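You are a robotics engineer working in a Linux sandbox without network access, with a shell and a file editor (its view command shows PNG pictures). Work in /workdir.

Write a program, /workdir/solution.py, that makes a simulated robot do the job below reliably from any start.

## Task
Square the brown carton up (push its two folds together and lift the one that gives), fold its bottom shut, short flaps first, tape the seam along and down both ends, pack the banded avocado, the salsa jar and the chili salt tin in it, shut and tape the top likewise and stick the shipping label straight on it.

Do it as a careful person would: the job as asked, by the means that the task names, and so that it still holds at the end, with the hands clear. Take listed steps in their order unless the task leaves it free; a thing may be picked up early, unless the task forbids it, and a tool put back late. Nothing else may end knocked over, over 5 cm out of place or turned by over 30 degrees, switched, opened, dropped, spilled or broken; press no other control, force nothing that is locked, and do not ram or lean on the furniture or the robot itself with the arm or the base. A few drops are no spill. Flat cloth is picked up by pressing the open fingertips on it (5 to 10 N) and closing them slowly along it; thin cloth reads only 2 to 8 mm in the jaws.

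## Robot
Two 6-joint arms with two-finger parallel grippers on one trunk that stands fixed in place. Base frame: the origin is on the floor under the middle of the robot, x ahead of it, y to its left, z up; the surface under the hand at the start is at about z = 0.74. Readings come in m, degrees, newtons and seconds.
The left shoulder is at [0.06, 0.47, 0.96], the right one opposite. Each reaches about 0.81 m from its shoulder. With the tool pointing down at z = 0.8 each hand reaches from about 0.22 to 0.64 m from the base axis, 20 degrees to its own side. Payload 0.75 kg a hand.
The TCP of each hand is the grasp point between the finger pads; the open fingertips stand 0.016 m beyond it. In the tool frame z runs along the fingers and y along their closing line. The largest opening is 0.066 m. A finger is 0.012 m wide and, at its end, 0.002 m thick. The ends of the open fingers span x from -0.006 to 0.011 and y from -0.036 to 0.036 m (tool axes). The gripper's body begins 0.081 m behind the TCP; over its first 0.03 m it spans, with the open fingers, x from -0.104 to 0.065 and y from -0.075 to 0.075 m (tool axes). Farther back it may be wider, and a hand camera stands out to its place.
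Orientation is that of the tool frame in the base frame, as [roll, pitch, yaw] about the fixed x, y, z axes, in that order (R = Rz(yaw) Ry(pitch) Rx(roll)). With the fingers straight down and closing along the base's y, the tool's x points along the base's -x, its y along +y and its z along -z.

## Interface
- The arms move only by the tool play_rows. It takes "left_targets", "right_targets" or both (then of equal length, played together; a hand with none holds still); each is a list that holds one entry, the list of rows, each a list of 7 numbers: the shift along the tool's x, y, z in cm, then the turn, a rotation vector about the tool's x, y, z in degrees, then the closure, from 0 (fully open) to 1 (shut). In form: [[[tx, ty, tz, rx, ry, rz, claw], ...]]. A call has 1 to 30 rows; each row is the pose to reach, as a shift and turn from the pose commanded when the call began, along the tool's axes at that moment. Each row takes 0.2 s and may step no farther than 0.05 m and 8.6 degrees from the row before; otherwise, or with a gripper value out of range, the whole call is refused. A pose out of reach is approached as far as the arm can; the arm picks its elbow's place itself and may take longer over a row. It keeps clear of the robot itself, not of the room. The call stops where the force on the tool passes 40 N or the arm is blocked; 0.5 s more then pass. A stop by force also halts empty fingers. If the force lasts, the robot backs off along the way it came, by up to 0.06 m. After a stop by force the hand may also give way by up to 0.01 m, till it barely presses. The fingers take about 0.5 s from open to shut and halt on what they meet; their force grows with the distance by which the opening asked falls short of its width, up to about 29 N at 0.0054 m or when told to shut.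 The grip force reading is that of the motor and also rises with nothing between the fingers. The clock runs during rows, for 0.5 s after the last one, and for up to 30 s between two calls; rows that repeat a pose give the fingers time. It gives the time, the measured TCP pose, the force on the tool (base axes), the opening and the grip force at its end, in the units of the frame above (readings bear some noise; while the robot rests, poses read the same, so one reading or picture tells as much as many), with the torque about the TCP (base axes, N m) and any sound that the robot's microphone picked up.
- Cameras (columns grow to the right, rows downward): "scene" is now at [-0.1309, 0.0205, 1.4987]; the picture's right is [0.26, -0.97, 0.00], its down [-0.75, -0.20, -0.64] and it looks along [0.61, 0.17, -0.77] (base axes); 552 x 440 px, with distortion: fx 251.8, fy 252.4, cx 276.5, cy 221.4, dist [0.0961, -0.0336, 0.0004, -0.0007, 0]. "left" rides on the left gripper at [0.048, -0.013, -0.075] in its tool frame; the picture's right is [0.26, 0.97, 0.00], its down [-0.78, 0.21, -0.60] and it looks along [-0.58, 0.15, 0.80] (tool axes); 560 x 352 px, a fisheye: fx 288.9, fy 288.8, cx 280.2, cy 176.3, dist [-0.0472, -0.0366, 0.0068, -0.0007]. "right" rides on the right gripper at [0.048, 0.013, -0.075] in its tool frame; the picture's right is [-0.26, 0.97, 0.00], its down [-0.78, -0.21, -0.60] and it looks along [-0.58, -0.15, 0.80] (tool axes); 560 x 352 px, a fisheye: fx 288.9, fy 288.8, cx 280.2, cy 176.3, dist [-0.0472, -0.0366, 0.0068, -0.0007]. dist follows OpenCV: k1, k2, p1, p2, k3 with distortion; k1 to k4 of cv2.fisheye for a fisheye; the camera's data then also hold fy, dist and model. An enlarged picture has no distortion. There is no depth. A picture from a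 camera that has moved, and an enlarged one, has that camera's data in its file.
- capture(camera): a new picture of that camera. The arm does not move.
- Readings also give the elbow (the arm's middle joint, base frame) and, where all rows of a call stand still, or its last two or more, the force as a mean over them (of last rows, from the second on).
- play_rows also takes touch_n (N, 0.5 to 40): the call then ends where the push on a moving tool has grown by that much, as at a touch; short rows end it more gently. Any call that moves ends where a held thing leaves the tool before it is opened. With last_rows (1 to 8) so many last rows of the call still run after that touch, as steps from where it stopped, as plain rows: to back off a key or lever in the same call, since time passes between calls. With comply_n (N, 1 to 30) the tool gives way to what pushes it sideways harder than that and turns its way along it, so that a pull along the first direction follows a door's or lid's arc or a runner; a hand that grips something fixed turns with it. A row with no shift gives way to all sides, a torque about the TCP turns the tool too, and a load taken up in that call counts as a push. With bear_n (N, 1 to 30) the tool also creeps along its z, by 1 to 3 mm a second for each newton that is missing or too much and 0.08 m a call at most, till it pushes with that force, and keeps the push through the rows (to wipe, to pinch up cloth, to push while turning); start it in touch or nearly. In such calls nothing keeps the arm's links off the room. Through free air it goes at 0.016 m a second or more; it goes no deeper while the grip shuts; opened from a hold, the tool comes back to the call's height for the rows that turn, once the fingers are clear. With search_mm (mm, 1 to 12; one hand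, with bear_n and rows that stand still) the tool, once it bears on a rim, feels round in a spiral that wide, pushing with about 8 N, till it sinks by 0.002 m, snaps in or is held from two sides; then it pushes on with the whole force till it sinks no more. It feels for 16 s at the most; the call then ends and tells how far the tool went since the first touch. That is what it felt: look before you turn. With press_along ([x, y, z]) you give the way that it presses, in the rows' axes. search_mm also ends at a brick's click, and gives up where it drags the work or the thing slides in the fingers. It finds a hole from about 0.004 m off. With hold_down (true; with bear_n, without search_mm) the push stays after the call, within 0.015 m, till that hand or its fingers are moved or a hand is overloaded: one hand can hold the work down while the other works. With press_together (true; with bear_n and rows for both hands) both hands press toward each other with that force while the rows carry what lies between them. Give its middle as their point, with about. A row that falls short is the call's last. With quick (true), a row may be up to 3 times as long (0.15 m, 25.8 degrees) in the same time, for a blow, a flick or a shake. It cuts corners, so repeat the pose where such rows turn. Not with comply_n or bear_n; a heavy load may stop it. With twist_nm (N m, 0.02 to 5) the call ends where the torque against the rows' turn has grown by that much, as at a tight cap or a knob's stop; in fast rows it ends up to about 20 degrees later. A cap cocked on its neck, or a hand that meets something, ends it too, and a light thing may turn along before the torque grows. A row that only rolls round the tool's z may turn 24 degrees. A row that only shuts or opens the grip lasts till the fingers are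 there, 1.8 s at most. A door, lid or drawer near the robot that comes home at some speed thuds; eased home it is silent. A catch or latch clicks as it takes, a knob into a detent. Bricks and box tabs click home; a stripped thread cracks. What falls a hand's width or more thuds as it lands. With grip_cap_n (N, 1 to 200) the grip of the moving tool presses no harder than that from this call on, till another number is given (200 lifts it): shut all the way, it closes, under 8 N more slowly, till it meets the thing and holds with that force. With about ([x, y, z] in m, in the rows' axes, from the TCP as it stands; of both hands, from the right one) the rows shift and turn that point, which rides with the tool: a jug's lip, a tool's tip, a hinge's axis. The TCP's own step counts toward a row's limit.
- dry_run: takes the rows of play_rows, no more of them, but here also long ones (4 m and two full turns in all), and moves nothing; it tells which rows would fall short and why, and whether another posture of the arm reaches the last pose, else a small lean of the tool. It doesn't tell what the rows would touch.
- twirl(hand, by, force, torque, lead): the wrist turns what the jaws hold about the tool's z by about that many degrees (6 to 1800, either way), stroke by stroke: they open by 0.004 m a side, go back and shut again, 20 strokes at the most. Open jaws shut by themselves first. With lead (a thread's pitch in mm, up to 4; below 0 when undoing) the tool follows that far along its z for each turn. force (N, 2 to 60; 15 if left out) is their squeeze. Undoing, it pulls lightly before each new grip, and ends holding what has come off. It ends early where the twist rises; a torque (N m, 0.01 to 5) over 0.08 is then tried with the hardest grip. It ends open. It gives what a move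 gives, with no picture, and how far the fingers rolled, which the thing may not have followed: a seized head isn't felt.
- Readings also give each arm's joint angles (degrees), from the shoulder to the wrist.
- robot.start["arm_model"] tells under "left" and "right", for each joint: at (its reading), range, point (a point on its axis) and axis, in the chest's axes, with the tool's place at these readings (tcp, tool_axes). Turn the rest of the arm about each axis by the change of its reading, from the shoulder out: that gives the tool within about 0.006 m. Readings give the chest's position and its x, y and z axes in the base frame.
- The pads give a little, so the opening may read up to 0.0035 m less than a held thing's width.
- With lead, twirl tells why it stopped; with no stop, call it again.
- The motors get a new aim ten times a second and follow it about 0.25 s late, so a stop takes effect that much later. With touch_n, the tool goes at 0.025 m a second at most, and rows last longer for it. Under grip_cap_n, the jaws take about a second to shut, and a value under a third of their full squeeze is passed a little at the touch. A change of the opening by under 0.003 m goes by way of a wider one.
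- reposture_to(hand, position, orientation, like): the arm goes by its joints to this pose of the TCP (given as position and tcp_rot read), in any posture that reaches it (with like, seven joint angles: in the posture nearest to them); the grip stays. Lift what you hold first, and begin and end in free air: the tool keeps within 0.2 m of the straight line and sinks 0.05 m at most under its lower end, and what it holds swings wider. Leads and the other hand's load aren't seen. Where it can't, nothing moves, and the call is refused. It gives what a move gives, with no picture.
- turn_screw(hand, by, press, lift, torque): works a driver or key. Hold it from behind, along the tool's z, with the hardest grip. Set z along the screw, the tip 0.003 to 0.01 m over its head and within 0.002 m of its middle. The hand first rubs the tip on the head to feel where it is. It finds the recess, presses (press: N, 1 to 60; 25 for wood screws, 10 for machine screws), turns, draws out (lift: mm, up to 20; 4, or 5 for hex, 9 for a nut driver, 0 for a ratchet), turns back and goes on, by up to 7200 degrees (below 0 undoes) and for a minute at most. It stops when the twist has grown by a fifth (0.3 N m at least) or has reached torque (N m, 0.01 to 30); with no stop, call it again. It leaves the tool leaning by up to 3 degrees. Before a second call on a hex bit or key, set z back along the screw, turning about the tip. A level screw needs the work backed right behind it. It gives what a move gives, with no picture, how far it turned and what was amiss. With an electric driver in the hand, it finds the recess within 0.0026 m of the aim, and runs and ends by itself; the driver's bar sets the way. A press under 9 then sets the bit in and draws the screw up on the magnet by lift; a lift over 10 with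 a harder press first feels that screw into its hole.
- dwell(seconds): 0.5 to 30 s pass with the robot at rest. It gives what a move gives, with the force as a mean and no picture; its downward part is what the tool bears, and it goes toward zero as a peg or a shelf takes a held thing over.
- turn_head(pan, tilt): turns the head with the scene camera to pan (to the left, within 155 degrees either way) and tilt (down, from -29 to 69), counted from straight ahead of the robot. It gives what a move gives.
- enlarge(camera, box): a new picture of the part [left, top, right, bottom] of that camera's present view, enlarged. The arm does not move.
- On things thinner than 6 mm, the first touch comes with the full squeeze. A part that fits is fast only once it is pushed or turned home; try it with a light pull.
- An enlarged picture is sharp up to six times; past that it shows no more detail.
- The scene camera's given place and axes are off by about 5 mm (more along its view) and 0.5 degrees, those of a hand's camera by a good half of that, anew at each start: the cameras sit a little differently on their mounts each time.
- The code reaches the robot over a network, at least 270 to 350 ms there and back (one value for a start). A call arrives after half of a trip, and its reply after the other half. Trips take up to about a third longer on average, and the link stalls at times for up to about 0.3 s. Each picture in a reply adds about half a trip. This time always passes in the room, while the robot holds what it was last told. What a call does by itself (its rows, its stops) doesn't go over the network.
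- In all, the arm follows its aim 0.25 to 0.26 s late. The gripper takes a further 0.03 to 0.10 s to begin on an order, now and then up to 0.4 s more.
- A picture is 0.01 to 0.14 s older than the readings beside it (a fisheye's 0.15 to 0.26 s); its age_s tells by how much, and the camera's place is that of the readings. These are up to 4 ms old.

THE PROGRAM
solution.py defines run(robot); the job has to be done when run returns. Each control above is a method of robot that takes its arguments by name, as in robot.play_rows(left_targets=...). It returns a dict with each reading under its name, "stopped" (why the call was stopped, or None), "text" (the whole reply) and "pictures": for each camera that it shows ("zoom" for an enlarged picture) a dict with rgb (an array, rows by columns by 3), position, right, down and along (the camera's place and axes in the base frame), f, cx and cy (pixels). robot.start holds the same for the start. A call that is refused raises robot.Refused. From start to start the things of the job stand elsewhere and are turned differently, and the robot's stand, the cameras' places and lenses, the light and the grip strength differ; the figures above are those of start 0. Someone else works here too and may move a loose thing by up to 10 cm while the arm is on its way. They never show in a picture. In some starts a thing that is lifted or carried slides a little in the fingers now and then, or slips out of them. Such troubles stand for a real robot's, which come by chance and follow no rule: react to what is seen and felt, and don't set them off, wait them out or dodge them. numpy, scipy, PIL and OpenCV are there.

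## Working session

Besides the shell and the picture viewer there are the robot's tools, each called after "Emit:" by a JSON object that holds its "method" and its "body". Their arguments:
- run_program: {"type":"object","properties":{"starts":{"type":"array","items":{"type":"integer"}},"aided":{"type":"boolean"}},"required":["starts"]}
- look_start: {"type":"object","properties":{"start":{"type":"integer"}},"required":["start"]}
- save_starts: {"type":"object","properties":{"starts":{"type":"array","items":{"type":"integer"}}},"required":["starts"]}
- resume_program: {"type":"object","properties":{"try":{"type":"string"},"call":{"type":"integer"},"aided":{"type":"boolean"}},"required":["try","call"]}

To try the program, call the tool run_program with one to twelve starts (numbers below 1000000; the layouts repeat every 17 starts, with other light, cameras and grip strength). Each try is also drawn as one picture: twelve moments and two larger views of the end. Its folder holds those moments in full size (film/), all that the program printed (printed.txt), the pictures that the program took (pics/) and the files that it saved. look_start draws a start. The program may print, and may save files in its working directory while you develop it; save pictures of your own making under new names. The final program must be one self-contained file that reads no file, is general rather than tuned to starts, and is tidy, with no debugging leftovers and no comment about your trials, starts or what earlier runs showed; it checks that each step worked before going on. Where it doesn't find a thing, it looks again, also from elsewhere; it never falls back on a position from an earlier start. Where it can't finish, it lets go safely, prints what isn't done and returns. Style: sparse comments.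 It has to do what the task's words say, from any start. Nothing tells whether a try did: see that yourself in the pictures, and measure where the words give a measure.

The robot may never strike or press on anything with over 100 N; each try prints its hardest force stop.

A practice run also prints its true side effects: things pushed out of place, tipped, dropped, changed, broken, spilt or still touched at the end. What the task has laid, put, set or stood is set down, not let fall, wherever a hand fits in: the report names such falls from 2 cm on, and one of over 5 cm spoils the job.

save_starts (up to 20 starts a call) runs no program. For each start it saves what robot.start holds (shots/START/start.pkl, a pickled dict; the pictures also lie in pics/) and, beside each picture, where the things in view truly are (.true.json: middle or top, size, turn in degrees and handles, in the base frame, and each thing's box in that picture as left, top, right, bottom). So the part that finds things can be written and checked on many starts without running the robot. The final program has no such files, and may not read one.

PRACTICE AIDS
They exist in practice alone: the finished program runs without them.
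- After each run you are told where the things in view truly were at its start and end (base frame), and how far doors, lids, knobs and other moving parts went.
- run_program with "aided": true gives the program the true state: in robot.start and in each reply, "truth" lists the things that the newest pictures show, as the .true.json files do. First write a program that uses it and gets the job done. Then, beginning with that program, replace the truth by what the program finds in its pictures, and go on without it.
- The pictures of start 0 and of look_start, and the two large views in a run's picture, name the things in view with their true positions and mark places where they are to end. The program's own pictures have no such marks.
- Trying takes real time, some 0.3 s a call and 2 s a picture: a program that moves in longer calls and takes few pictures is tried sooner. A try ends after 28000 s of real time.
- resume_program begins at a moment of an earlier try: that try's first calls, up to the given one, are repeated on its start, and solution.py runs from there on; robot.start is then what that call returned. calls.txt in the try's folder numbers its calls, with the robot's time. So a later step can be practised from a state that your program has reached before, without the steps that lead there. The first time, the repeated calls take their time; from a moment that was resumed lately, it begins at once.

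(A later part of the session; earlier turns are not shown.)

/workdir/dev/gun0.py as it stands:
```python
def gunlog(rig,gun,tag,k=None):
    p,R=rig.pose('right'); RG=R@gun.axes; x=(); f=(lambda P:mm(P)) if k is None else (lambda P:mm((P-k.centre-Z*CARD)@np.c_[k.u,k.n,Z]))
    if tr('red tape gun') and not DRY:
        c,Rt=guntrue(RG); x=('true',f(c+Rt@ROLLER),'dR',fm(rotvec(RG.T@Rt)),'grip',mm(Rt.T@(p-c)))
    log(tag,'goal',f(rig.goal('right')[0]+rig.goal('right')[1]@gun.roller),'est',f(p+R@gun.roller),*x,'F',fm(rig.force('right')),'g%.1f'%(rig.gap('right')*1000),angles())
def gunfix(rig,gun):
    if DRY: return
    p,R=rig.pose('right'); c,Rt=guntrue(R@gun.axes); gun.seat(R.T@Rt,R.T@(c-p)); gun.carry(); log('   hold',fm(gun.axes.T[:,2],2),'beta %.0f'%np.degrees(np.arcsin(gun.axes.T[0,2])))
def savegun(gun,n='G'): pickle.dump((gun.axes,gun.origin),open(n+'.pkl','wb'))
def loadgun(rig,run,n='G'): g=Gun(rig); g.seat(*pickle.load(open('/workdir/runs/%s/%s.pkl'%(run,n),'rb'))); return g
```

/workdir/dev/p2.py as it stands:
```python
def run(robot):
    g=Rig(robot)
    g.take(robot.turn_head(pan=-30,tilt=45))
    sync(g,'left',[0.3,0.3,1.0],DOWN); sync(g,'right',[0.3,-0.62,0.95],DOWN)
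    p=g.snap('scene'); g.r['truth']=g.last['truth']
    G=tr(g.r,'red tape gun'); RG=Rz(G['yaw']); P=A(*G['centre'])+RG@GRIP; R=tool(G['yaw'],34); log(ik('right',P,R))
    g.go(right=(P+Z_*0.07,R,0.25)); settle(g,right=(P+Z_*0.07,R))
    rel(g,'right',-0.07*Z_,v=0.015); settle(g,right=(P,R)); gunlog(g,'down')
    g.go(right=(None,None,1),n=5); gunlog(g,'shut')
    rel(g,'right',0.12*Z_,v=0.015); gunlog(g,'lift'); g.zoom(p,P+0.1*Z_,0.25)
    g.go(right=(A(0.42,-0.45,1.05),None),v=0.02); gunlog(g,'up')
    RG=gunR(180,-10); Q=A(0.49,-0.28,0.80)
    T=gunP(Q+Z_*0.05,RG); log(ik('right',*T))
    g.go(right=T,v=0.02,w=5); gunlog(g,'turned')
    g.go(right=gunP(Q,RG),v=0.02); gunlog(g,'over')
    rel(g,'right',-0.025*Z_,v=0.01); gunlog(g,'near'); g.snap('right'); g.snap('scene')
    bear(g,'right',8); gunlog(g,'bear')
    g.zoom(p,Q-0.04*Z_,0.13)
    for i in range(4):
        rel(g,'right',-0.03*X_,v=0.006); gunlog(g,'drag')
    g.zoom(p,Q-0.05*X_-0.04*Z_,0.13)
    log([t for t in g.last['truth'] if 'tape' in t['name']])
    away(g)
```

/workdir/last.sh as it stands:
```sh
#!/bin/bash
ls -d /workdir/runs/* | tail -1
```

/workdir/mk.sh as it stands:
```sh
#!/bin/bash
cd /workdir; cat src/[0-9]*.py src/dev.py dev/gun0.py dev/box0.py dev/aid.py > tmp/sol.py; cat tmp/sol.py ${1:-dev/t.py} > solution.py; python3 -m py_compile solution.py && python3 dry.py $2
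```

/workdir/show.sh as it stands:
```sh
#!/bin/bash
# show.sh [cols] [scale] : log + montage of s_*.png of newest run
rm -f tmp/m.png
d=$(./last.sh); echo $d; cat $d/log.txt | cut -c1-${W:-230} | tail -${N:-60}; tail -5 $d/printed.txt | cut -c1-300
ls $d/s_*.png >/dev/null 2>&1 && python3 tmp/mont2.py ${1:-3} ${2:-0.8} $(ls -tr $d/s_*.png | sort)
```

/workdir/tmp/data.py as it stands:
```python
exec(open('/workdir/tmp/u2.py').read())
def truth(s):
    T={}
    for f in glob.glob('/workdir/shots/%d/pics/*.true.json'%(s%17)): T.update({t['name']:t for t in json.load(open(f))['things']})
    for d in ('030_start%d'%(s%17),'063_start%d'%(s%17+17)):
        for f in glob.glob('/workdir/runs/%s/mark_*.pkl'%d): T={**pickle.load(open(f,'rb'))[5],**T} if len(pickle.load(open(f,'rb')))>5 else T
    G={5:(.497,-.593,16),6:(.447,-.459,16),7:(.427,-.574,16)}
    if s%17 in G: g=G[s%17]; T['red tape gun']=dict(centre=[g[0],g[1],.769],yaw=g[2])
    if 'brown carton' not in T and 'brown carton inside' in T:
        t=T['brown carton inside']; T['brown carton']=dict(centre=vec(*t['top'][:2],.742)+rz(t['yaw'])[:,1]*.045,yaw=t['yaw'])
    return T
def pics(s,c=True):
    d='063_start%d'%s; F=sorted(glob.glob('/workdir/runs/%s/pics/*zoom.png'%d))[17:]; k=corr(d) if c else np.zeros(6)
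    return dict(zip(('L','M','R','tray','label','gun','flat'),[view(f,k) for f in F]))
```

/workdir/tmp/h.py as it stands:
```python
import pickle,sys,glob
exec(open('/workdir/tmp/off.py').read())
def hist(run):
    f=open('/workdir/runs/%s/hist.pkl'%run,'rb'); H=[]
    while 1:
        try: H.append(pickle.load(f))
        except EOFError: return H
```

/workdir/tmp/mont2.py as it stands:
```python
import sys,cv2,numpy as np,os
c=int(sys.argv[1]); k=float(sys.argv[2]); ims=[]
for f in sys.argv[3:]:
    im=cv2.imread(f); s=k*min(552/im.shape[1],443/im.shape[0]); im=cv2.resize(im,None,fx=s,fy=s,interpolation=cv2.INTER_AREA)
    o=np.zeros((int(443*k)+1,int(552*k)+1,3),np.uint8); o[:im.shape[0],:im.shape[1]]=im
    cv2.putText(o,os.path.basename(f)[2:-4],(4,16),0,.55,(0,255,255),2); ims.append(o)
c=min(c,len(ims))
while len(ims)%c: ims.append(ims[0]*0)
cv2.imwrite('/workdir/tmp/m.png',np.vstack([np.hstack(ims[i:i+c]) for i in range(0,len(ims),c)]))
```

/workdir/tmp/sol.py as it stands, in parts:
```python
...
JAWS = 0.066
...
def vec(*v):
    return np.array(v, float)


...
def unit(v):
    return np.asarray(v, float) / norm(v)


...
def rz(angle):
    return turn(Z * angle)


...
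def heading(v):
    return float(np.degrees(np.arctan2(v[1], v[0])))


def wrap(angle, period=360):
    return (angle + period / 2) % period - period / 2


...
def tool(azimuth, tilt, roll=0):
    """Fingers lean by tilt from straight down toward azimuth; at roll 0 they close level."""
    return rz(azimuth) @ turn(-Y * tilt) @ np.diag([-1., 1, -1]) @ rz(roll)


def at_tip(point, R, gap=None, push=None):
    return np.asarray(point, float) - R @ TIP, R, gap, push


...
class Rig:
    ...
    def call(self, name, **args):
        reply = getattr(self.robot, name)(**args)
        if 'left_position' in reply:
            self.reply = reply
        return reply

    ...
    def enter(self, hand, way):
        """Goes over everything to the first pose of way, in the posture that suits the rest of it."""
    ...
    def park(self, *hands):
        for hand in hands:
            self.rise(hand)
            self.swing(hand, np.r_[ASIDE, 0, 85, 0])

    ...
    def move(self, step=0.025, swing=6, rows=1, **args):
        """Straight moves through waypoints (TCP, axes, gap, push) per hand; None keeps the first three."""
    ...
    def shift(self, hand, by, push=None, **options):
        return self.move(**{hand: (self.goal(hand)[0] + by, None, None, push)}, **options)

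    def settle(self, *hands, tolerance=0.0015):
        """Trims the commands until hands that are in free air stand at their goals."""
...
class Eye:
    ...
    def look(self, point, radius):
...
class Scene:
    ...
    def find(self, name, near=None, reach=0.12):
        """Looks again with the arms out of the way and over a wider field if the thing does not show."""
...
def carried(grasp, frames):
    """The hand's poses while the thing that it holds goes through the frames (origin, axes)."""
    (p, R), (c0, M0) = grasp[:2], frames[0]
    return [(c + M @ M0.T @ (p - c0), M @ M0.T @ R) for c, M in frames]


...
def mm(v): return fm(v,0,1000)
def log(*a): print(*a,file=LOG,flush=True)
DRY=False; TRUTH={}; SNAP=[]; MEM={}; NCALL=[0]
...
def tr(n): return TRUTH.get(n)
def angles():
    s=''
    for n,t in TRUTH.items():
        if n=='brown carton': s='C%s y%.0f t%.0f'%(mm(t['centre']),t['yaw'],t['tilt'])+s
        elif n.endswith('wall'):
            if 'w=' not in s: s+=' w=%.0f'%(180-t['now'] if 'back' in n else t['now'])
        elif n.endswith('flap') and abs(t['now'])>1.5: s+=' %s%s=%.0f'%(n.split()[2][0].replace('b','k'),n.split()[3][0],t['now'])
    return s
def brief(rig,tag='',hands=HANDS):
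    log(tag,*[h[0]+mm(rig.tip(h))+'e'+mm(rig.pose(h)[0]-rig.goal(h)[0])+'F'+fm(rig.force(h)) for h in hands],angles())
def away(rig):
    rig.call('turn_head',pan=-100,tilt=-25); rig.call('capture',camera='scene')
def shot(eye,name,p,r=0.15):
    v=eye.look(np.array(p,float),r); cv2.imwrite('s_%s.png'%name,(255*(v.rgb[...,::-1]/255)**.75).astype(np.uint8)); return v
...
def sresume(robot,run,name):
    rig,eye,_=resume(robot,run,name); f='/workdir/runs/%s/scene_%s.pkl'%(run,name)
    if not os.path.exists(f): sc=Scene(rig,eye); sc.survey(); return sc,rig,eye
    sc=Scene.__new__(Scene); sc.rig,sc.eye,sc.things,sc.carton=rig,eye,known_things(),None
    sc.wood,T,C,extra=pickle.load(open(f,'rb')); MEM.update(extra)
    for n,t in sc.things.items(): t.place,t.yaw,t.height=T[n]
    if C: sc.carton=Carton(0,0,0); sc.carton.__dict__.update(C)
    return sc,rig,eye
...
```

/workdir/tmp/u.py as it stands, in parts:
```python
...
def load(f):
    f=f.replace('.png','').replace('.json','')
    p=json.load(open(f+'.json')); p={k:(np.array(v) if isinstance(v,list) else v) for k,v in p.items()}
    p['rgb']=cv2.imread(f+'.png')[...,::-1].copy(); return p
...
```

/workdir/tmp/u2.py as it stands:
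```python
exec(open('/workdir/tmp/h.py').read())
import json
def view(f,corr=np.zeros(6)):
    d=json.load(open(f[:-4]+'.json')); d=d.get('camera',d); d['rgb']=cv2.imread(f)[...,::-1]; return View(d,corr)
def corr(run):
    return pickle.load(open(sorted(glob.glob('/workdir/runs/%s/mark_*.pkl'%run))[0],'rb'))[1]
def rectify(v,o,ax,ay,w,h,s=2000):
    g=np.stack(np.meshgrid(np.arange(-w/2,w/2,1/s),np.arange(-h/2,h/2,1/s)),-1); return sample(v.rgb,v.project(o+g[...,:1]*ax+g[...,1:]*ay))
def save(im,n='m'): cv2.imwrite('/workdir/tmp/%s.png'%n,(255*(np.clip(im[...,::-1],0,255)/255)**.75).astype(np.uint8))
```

```bash
cd /workdir; for r in 031_start0 032_start0; do echo "## $r"; sed -n '/^def run/,$p' runs/$r/solution.py; cat runs/$r/log.txt | cut -c1-200; done; cat tmp/p2.py | head -40
```

```text
## 031_start0
def run(robot):
    rig,eye,_=resume(robot,'030_start0','cal')
    C=tr('brown carton'); c=vec(*C['centre'][:2],TABLE); yaw=C['yaw']; u=rz(yaw)[:,0]
    RL,RR=tool(yaw,21),tool(yaw+180,35,90); a,b=c-0.1*u,c+0.24*u
    eye.look(c,.35)
    rig.reposture('left',*at_tip(a-.02*u+Z*.12,RL)[:2]); rig.reposture('right',*at_tip(b+.015*u+Z*.12,RR)[:2])
    rig.move(left=at_tip(a-.017*u+Z*.04,RL),right=at_tip(b+.015*u+Z*.05,RR,.011))
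    rig.move(left=at_tip(a-.017*u+Z*.014,RL),right=at_tip(b+.015*u+Z*.016,RR),step=.01); brief(rig,'lo')
    log(rig.feel('right',-Z,2,.03),rig.feel('left',-Z,2,.03)); brief(rig,'down')
    rig.shift('left',u*.012,step=.004); rig.move(left=(rig.pose('left')[0],None,None,-Z*20)); brief(rig,'anchor')
    log(rig.feel('right',-u,4,.08,step=.012,lag=.02)); 
    P=rig.goal('right')[0]; brief(rig,'in')
    rig.move(right=(None,None,None,-Z*2-u*14)); brief(rig,'push')
    shot(eye,'0l',a,.06); shot(eye,'0r',b,.06); eye.look(c,.35)
    p=rig.pose('right')[0]; P=P+u*((p-P)@u)
    for h in (.0,.005,.010,.02):
        rig.move(right=(P+Z*h,None,None,-u*14+Z*1),step=.003); brief(rig,'lift')
    if tr('brown carton left wall')['now']<4 and 0: return
    H=P-u*.14; p,R=rig.goal('left'); L=p+R@HEEL
    for w in (15,30,45,60,72,82):
        r=u*cos(w)+Z*sin(w); d=unit(u*.2+r*.14); F=np.interp(w,(15,45,90),(13,11,7))
        s=u*np.interp(w,(30,72),(0,.06)); R=tool(yaw,max(21,w-38))
        rig.move(right=(H+r*.14+s,None,None,-d*F-r*2),left=(L+s-R@HEEL,R,None,-Z*20 if w<40 else -Z*5+u*7),step=.008); brief(rig,w)
    shot(eye,'a',c+Z*.08,.25); MEM.update(H=H+s,u=u,c=c); pickle.dump(MEM,open('H.pkl','wb')); mark('w82',rig,eye)
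    away(rig)
lo l(361,53,752)e(0,1,-2)F(1,-0,3) r(368,-320,757)e(0,0,1)F(-7,-1,8) C(363,-65,742) y-89 t0 w=2
True True
down l(360,53,744)e(-1,1,-0)F(1,-0,10) r(366,-319,750)e(-2,1,1)F(5,0,-3) C(363,-65,742) y-89 t0 w=2
anchor l(367,46,744)e(1,1,-0)F(2,-3,25) r(365,-319,751)e(-2,1,1)F(4,1,-2) C(363,-65,742) y-89 t0 w=2
True
in l(367,47,744)e(1,2,-0)F(2,-1,26) r(369,-293,752)e(2,-1,2)F(8,-2,-5) C(364,-58,746) y-90 t2 w=2
push l(367,47,744)e(1,2,-0)F(2,-1,27) r(370,-292,754)e(3,0,4)F(-6,-15,8) C(364,-58,746) y-90 t1 w=2
lift l(367,47,744)e(1,2,-0)F(0,-1,27) r(370,-292,754)e(3,1,4)F(-2,-15,-2) C(365,-58,746) y-90 t1 w=2
lift l(367,47,744)e(1,2,-0)F(0,0,28) r(369,-292,758)e(2,0,3)F(8,-11,-7) C(364,-58,747) y-90 t1 w=2
lift l(367,47,744)e(1,2,-0)F(1,-1,28) r(368,-292,762)e(1,1,2)F(6,-11,-8) C(364,-58,747) y-90 t1 w=4
lift l(367,47,744)e(1,2,-0)F(1,-0,26) r(368,-291,772)e(1,1,2)F(8,-12,-7) C(364,-58,748) y-90 t1 w=7
15 l(367,47,744)e(1,2,-0)F(1,-0,27) r(368,-287,786)e(1,0,0)F(-0,-13,-6) C(364,-58,746) y-90 t2 w=16
30 l(367,47,744)e(1,2,-0)F(1,-1,25) r(369,-273,822)e(3,0,2)F(-1,-13,-2) C(364,-58,745) y-90 t2 w=33
   #73 stops so far: 1, the hardest at 41 N stopped in row 3 (left hand): the force on the tool passed its limit at 41 N (the readings are from after the stop); the commanded pose is now the measured 
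45 l(369,46,744)e(0,0,0)F(5,-4,3) r(369,-271,834)e(0,0,0)F(1,-2,4) C(366,-60,747) y-91 t1 w=35
   #74 stops so far: 1, the hardest at 41 N
60 l(366,3,746)e(-1,1,1)F(-5,14,2) r(368,-258,877)e(1,7,6)F(-0,-5,2) C(364,-103,744) y-90 t1 w=67
   #75 stops so far: 1, the hardest at 41 N
72 l(363,-16,746)e(-4,-1,1)F(2,3,2) r(365,-246,887)e(-2,9,4)F(-0,-3,1) C(361,-122,745) y-90 t2 w=80
   #76 stops so far: 1, the hardest at 41 N
82 l(361,-19,749)e(-7,-5,3)F(1,1,2) r(364,-222,890)e(-2,10,2)F(-3,-4,6) C(359,-124,747) y-90 t3 w=92
MARK w82 call 77 t 110.2
   #78 stops so far: 1, the hardest at 41 N
## 032_start0
def run(robot):
    rig,eye,_=resume(robot,'031_start0','w82'); M=pickle.load(open('/workdir/runs/031_start0/H.pkl','rb')); u,c=M['u'],M['c']
    eye.look(c,.35); brief(rig,'go')
    P=rig.pose('right')[0]; H=P-Z*.14
    rig.move(right=(P,None,None,-Z*14-u*5),rows=3); brief(rig,'press')
    rig.shift('left',-u*.01+Z*.005); brief(rig,'off')
    rig.shift('left',[-u*.03+Z*.12][0]); rig.shift('left',-u*.15+Z*.08); brief(rig,'off')
    for w in (100,110,120,130):
        r=u*cos(w)+Z*sin(w); t=-u*sin(w)+Z*cos(w)
        rig.move(right=(H+r*.14,None,None,-r*np.interp(w,(90,130),(14,8))+t*5),step=.008); brief(rig,w)
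    shot(eye,'a',c+Z*.08,.25)
    for w in (120,110,100,90,80):
        r=u*cos(w)+Z*sin(w); t=-u*sin(w)+Z*cos(w)
        rig.move(right=(H+r*.142,None,None,-r*1),step=.008); brief(rig,w)
    rig.shift('right',u*.03+Z*.05); brief(rig,'free')
    rig.call('dwell',seconds=10); shot(eye,'b',c+Z*.08,.25); brief(rig,'10s')
    mark('sq',rig,eye)
    away(rig)
go l(361,-19,749)e(-7,-5,3)F(1,1,2) r(364,-222,890)e(-2,10,2)F(-3,-4,6) C(359,-124,747) y-89 t3 w=92
press l(360,-19,748)e(-7,-5,2)F(1,1,2) r(364,-218,890)e(-0,5,-0)F(1,-0,16) C(359,-124,747) y-89 t3 w=94
off l(355,-15,755)e(-12,-11,4)F(6,-7,-7) r(364,-217,890)e(-0,5,-0)F(1,-1,16) C(358,-124,742) y-89 t0 w=91
off l(352,169,955)e(-12,-7,3)F(7,-5,-2) r(363,-217,890)e(-0,5,-0)F(2,-1,16) C(358,-124,742) y-89 t0 w=91
100 l(351,169,955)e(-13,-6,3)F(7,-4,-2) r(361,-191,888)e(-2,7,-0)F(-3,-2,10) C(358,-124,742) y-89 t0 w=102
110 l(351,169,955)e(-13,-6,3)F(6,-5,-2) r(360,-168,881)e(-2,7,-1)F(-4,-2,9) C(358,-124,742) y-89 t0 w=112
120 l(351,169,955)e(-13,-6,3)F(4,-3,-2) r(360,-147,870)e(-2,6,-1)F(-3,0,9) C(358,-124,742) y-89 t0 w=121
130 l(351,170,955)e(-13,-6,3)F(4,-3,-2) r(360,-133,851)e(-2,-1,-6)F(-6,-6,6) C(358,-137,742) y-90 t0 w=135
120 l(350,170,955)e(-13,-6,3)F(4,-2,-2) r(362,-149,873)e(-0,2,-0)F(7,6,-4) C(360,-125,742) y-89 t0 w=121
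110 l(350,170,955)e(-14,-6,3)F(4,-3,-1) r(363,-172,883)e(-0,2,-1)F(7,5,-4) C(360,-125,742) y-89 t0 w=110
100 l(350,170,955)e(-14,-6,3)F(3,-1,-2) r(362,-195,889)e(-1,3,-1)F(8,5,-4) C(360,-125,742) y-89 t0 w=101
90 l(350,170,955)e(-14,-6,4)F(4,-2,-2) r(363,-219,892)e(-1,3,0)F(8,4,-4) C(360,-125,742) y-89 t0 w=90
80 l(350,170,955)e(-14,-5,4)F(3,-2,-2) r(363,-244,891)e(-1,3,1)F(8,4,-2) C(360,-125,742) y-89 t0 w=83
free l(350,170,955)e(-14,-5,4)F(2,-2,-2) r(364,-273,941)e(-0,4,1)F(0,0,-7) C(360,-125,742) y-89 t0 w=83
10s l(350,170,955)e(-14,-5,4)F(2,-1,-2) r(366,-273,943)e(1,4,3)F(4,1,-3) C(360,-125,742) y-89 t0 w=83
MARK sq call 95 t 146.9
exec(open('/workdir/tmp/data.py').read())
import time
def fake(s):
    T=truth(s); sc=Scene.__new__(Scene); sc.things=known_things(); sc.carton=None
    for n,tn in (('tray','goods tray'),('avocado','banded avocado'),('jar','salsa jar'),('tin','chili salt tin'),('label','shipping label'),('tape gun','red tape gun'),('flat carton','brown carton')):
        if tn not in T: continue
        t=sc.things[n]; t.yaw=T[tn]['yaw']+90*(n=='label'); t.place=vec(*T[tn]['centre'][:2],t.height)+rz(t.yaw)[:,0]*{'avocado':-.0055,'flat carton':.07}.get(n,0)
    return sc
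if __name__=='__main__':
  for s in range(17):
    sc=fake(s); sc.things['flat carton'].place=None; sc.carton=Carton(vec(.41,min(-.17,sc.things['tray'].place[1]-.36),.843),-30,.103); o=[]; t0=time.time()
    for n in GOODS:
        p=plan_packing(sc,n)
        if p[0]>4: o.append('%s direct %.0f'%(n,p[0]))
        else:
            try: p=plan_relay(sc,n); o.append('%s relay %.0f t%.0f %s'%(n,p[0],np.degrees(np.arccos(-p[1][0][1][2,2])),mm(p[2][-1][0][:2])))
            except Failed as e: o.append('%s FAIL'%n)
        sc.things[n].place=None
    print(s,'y %.2f'%sc.carton.centre[1],mm(sc.things['tape gun'].place[:2]) if sc.things['tape gun'].place is not None else '','gap %.0f'%(1000*clearance(sc.things['tray'].place+cuboid((-100,0,100),(-80,0,80),(0,))@rz(sc.things['tray'].yaw).T,[sc.carton.block()])),*o,'%.1fs'%(time.time()-t0),sep=' | ',flush=True)
```

```bash
cd /workdir; for s in 26 27 28 29 30 31 32 33; do echo -n "$s "; head -1 runs/072_start$s/log.txt | cut -c1-260; done; grep MARK runs/072_start*/log.txt; cat tmp/data.py; ls runs/072_start26; python3 tmp/mont2.py 4 0.7 runs/072_start*/s_all.png
```

```text
26 flat (3,-1) +0 0.85 | tray (3,-1) +1 0.59 | avoc (4,-1) -3 0.75 | jar (2,-2) +0 0.86 | tin (2,-1) +0 0.84 | labe (2,-2) +0 0.71 | tape (4,1) -1 0.77 | 
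27 flat (4,2) -0 0.77 | tray (1,1) -0 0.53 | avoc (3,-0) -7 0.68 | jar (-0,0) +0 0.81 | tin (1,2) +0 0.84 | labe (2,2) -0 0.72 | tape (5,8) -0 0.67 | 
28 flat (2,-2) +1 0.81 | tray (1,-0) +1 0.55 | avoc (-0,1) +0 0.76 | jar (-0,-1) +0 0.87 | tin (0,-0) +0 0.87 | labe (-1,-1) -0 0.70 | tape (-1,3) -1 0.71 | 
29 flat (4,0) +0 0.86 | tray (1,-2) +0 0.59 | avoc (2,-2) +3 0.75 | jar (1,-3) +0 0.86 | tin (1,-2) +0 0.83 | labe (1,-1) +0 0.69 | tape (4,3) -1 0.77 | 
30 flat (-2,2) +0 0.88 | tray (-5,-0) +0 0.53 | avoc (-4,1) -2 0.75 | jar (-6,-1) +0 0.87 | tin (-4,0) +0 0.84 | labe (-6,0) +0 0.67 | tape (-2,5) -1 0.78 | 
31 flat (5,-5) +0 0.81 | tray (4,-5) -0 0.52 | avoc (5,-3) -3 0.70 | jar (4,-5) +0 0.84 | tin (4,-4) +0 0.87 | labe (5,-5) +0 0.71 | tape (6,-1) -1 0.70 | 
32 flat (5,1) +1 0.76 | tray (1,3) +0 0.52 | avoc (3,2) -4 0.76 | jar (1,3) +0 0.87 | tin (1,3) +0 0.85 | labe (3,3) +0 0.70 | tape (5,5) +0 0.74 | 
33 flat (7,2) +1 0.85 | tray (2,2) +0 0.43 | avoc (4,2) +2 0.79 | jar (3,3) +0 0.82 | tin (3,2) +0 0.88 | labe (5,3) +1 0.69 | tape (12,3) -1 0.70 | 
runs/072_start26/log.txt:MARK cal call 56 t 56.8
runs/072_start27/log.txt:MARK cal call 56 t 57.2
runs/072_start28/log.txt:MARK cal call 56 t 55.5
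runs/072_start29/log.txt:MARK cal call 56 t 56.6
runs/072_start30/log.txt:MARK cal call 56 t 55.6
runs/072_start31/log.txt:MARK cal call 56 t 57.1
runs/072_start32/log.txt:MARK cal call 56 t 55.0
runs/072_start33/log.txt:MARK cal call 56 t 53.9
exec(open('/workdir/tmp/u2.py').read())
def truth(s):
    T={}
    for f in glob.glob('/workdir/shots/%d/pics/*.true.json'%(s%17)): T.update({t['name']:t for t in json.load(open(f))['things']})
    for d in ('030_start%d'%(s%17),'063_start%d'%(s%17+17)):
        for f in glob.glob('/workdir/runs/%s/mark_*.pkl'%d): T={**pickle.load(open(f,'rb'))[5],**T} if len(pickle.load(open(f,'rb')))>5 else T
    G={5:(.497,-.593,16),6:(.447,-.459,16),7:(.427,-.574,16)}
    if s%17 in G: g=G[s%17]; T['red tape gun']=dict(centre=[g[0],g[1],.769],yaw=g[2])
    if 'brown carton' not in T and 'brown carton inside' in T:
        t=T['brown carton inside']; T['brown carton']=dict(centre=vec(*t['top'][:2],.742)+rz(t['yaw'])[:,1]*.045,yaw=t['yaw'])
    return T
def pics(s,c=True):
    d='063_start%d'%s; F=sorted(glob.glob('/workdir/runs/%s/pics/*zoom.png'%d))[17:]; k=corr(d) if c else np.zeros(6)
    return dict(zip(('L','M','R','tray','label','gun','flat'),[view(f,k) for f in F]))
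calls.txt
film
film.png
hist.pkl
log.txt
mark_cal.pkl
pics
printed.txt
s_all.png
scene_cal.pkl
solution.py
```

View /workdir/tmp/m.png

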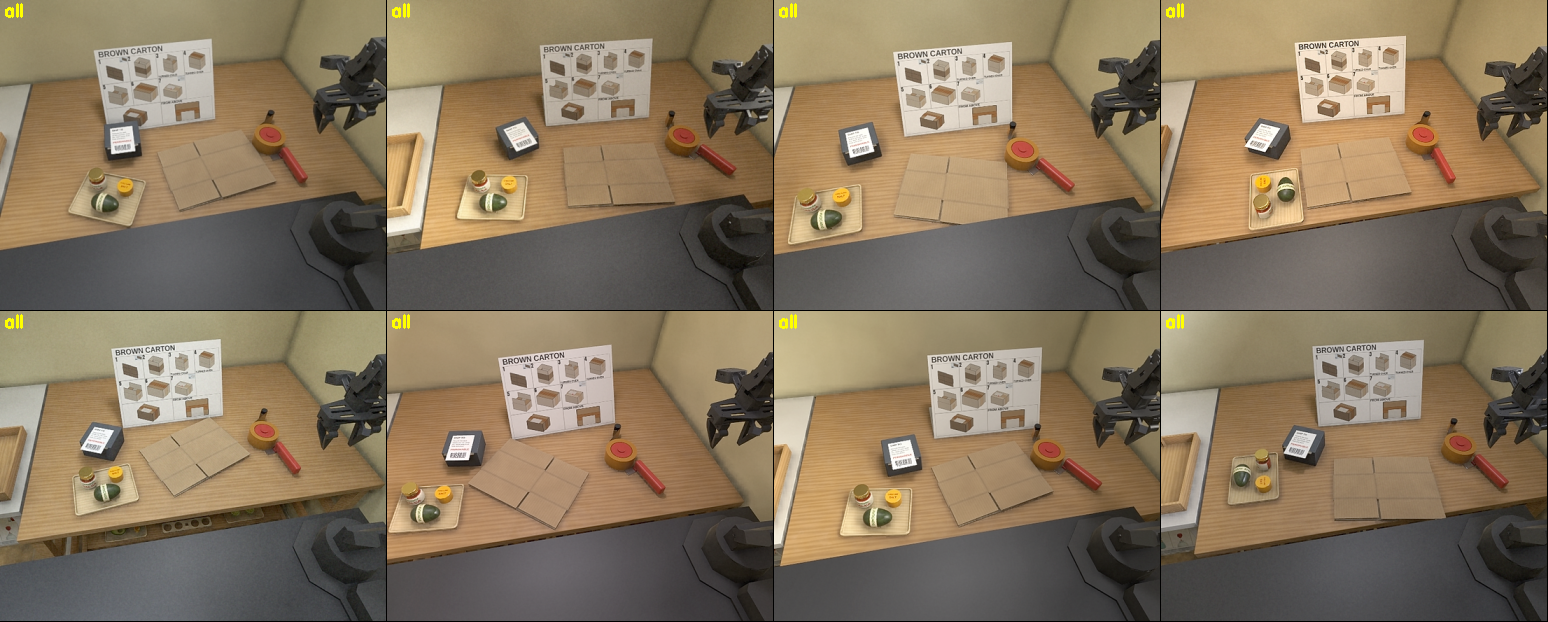

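```bash
cd /workdir; cat > dev/t.py <<'EOF'
def flog(eye,tag,p):
    eye.look(p,.3); T=tr('brown carton') 
    w=tr('brown carton back wall'); l=tr('brown carton left wall')
    if w and l and not DRY:
        w,l=vec(*w['centre']),vec(*l['centre']); u=unit((w-l)*vec(1,1,0)); log(tag,'flat',mm((l+u*.1)[:2]),'%.1f'%heading(u),angles())
def run(robot):
    sc,rig,eye=sresume(robot,'072_start31','cal')
    f=sc.things['flat carton']; c,yaw=f.place.copy(),f.yaw; flog(eye,'0',c)
    for F,d,by in((8,vec(-.01,-.04,0),-15),(14,vec(0,0,0),-30),(5,vec(0,0,0),-30),(20,vec(0,-.0,0),-30)):
        f=sc.find('flat carton'); c,yaw=f.place.copy(),f.yaw; log('seen',mm(c),'%.1f'%yaw,'%.2f'%f.score)
        p=c+vec(-.02,-.03,0); g=at_tip(p,tool(yaw+180*(abs(wrap(yaw-90))>100),0))
        way=carried(g,[(c+d*t,rz(yaw+by*t)) for t in np.linspace(0,1,5)])
        rig.enter('right',[(g[0]+Z*.02,g[1],JAWS)]+way); rig.settle('right')
        rig.move(right=(g[0]+Z*.003,),step=.008); rig.move(right=(g[0],None,None,-Z*F)); brief(rig,'press',['right'])
        rig.move(right=[(*w,None,-Z*F) for w in way[1:]],step=.01,swing=4); brief(rig,'moved',['right'])
        flog(eye,'want %s %.0f'%(mm((c+d)[:2]),yaw+by),c)
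        rig.shift('right',Z*.02); rig.park('right')
    shot(eye,'a',c,.35); away(rig)
EOF
./mk.sh
```

```text
calls 100
```

Emit:
{"method": "resume_program", "body": {"try": "072_start31", "call": 56, "aided": true}}

```text
start 31: the program ran to its end; ended at 175 s after 61 calls; force stops 0; side effects: none; picture: runs/073_start31/film.png
truly, at the start (base frame, m): banded avocado middle [0.347, 0.306, 0.772], turned -95.0 degrees; brown carton inside top [0.434, -0.096, 0.813], turned 51.0 degrees; salsa jar middle [0.421, 0.352, 0.778], turned -95.0 degrees; chili salt tin middle [0.413, 0.262, 0.761], turned -95.0 degrees; shipping label middle [0.561, 0.207, 0.815], turned -98.0 degrees; brown carton left top flap middle [0.316, -0.04, 0.748], turned to 0.0 degrees (shut 90.0, open 0.0); brown carton left wall middle [0.38, -0.091, 0.748], turned to 2.0 degrees (shut 90.0, open 0.0); brown carton front top flap middle [0.331, -0.014, 0.742], turned to 0.0 degrees (shut 90.0, open 0.0); brown carton left bottom flap middle [0.444, -0.143, 0.748], turned to 0.0 degrees (shut 90.0, open 0.0); brown carton front bottom flap middle [0.466, -0.122, 0.742], turned to 0.0 degrees (shut 90.0, open 0.0); brown carton back wall middle [0.486, 0.041, 0.751], turned to 178.0 degrees (shut 90.0, open 0.0); brown carton back top flap middle [0.419, 0.095, 0.751], turned to 0.0 degrees (shut 90.0, open 0.0); brown carton back bottom flap middle [0.554, -0.013, 0.751], turned to 0.0 degrees (shut 90.0, open 0.0); red tape gun middle [0.443, -0.361, 0.769], turned 18.0 degrees; goods tray middle [0.383, 0.31, 0.746], turned -95.0 degrees; label feeder middle [0.587, 0.203, 0.777], turned -98.0 degrees
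truly, at the end (base frame, m): brown carton middle [0.359, -0.074, 0.742], turned 36.0 degrees; banded avocado middle [0.347, 0.306, 0.772], turned -95.0 degrees; brown carton inside top [0.385, -0.11, 0.813], turned 36.0 degrees; salsa jar middle [0.421, 0.352, 0.778], turned -95.0 degrees; chili salt tin middle [0.413, 0.262, 0.761], turned -95.0 degrees; shipping label middle [0.561, 0.207, 0.815], turned -98.0 degrees; goods tray middle [0.383, 0.31, 0.746], turned -95.0 degrees; red tape gun middle [0.443, -0.361, 0.769], turned 18.0 degrees
truly, parts that move: brown carton left top flap turns from 90 (shut) to 0 (open) degrees: 0 at the start, 0 to 0 on the way, 0 at the end; brown carton left wall turns from 90 (shut) to 0 (open) degrees: 2 at the start, 2 to 2 on the way, 2 at the end; brown carton front top flap turns from 90 (shut) to 0 (open) degrees: 0 at the start, 0 to 0.1 on the way, 0.1 at the end; brown carton left bottom flap turns from 90 (shut) to 0 (open) degrees: 0 at the start, 0 to 0 on the way, 0 at the end; brown carton front bottom flap turns from 90 (shut) to 0 (open) degrees: 0 at the start, 0 to 0.2 on the way, 0.2 at the end; brown carton back wall turns from 90 (shut) to 0 (open) degrees: 178 at the start, 178 to 178 on the way, 178 at the end; brown carton back top flap turns from 90 (shut) to 0 (open) degrees: 0 at the start, 0 to 0 on the way, 0 at the end; brown carton back bottom flap turns from 90 (shut) to 0 (open) degrees: 0 at the start, 0 to 0 on the way, 0 at the end
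```

```bash
cd /workdir; W=170 ./show.sh 1 1
```

```text
/workdir/runs/073_start31
seen (448,-18,750) 51.4 0.84
press r(426,-47,753)e(-2,1,3)F(1,2,17) C(399,-68,742) y51 t0 w=2
moved r(409,-76,753)e(-2,6,3)F(8,11,6) C(377,-99,742) y47 t0 w=2
want (438,-58) 36 flat (425,-47) 47.4 C(377,-99,742) y47 t0 w=2
seen (429,-56,750) 47.1 0.85
press r(409,-86,753)e(0,-0,3)F(-3,-2,23) C(375,-102,742) y47 t0 w=2
moved r(404,-80,753)e(7,-8,3)F(-4,-9,22) C(376,-95,742) y46 t0 w=2
want (429,-56) 17 flat (425,-45) 45.7 C(376,-95,742) y46 t0 w=2
seen (430,-48,750) 45.3 0.85
press r(411,-79,753)e(1,-1,3)F(1,1,12) C(376,-93,742) y45 t0 w=2
moved r(408,-68,753)e(10,-5,3)F(-4,-8,7) C(360,-91,742) y43 t0 w=2
want (430,-48) 15 flat (412,-43) 42.6 C(360,-91,742) y43 t0 w=2
seen (415,-49,750) 42.3 0.86
press r(396,-80,753)e(1,-1,3)F(1,2,33) C(358,-91,742) y42 t0 w=2
moved r(386,-70,752)e(3,-5,2)F(-11,-17,28) C(359,-75,742) y36 t0 w=2
want (415,-49) 12 flat (415,-33) 35.9 C(359,-74,742) y36 t0 w=2
```

```bash
cd /workdir
cat tmp/u2.py; ls runs/072_start26/pics | tail -8; ls runs/063_start17/pics | tail -16; cat > tmp/pl.py <<'EOF'
exec(open('/workdir/tmp/data.py').read())
ims=[]
for s in range(17,34):
    d='%s_start%d'%('063' if s<26 else '072',s); F=sorted(glob.glob('/workdir/runs/%s/pics/*scene.png'%d)); k=corr(d)
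    f=F[0] if '000' not in F[0] else F[1]
    j=json.load(open(f[:-4]+'.json')); im=cv2.imread(f)
    xs=np.arange(.95,.1,-.004); ys=np.arange(.45,-.95,-.004); G=np.stack(np.meshgrid(xs,ys,indexing='ij'),-1); P=np.dstack([G,np.full(G.shape[:2],.74)])
    v=(P-j['position'])@np.c_[j['right'],j['down'],j['along']]; xy=v[...,:2]/v[...,2:]; r2=(xy**2).sum(-1,keepdims=True)
    uv=vec(j['cx'],j['cy'])+j['f']*xy*(1+j['dist'][0]*r2+j['dist'][1]*r2**2)
    o=cv2.remap(im,uv.astype(np.float32),None,1)
    for y in(-.7,-.6,0): cv2.line(o,(int((.45-y)/.004),0),(int((.45-y)/.004),300),(0,255,0),1)
    for x in(.2,.65): cv2.line(o,(0,int((.95-x)/.004)),(400,int((.95-x)/.004)),(255,255,0),1)
    cv2.putText(o,str(s-17),(4,16),0,.6,(0,255,255),2); ims.append(o)
ims+=[ims[0]*0]*3
cv2.imwrite('/workdir/tmp/m.png',np.vstack([np.hstack(ims[i:i+4]) for i in range(0,20,4)]))
EOF
python3 tmp/pl.py
```

```text
exec(open('/workdir/tmp/h.py').read())
import json
def view(f,corr=np.zeros(6)):
    d=json.load(open(f[:-4]+'.json')); d=d.get('camera',d); d['rgb']=cv2.imread(f)[...,::-1]; return View(d,corr)
def corr(run):
    return pickle.load(open(sorted(glob.glob('/workdir/runs/%s/mark_*.pkl'%run))[0],'rb'))[1]
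def rectify(v,o,ax,ay,w,h,s=2000):
    g=np.stack(np.meshgrid(np.arange(-w/2,w/2,1/s),np.arange(-h/2,h/2,1/s)),-1); return sample(v.rgb,v.project(o+g[...,:1]*ax+g[...,1:]*ay))
def save(im,n='m'): cv2.imwrite('/workdir/tmp/%s.png'%n,(255*(np.clip(im[...,::-1],0,255)/255)**.75).astype(np.uint8))
064_zoom.json
064_zoom.png
066_zoom.json
066_zoom.png
067_zoom.json
067_zoom.png
069_scene.json
069_scene.png
051_zoom.json
051_zoom.png
052_zoom.json
052_zoom.png
053_zoom.json
053_zoom.png
054_zoom.json
054_zoom.png
055_zoom.json
055_zoom.png
056_zoom.json
056_zoom.png
057_zoom.json
057_zoom.png
060_scene.json
060_scene.png
```

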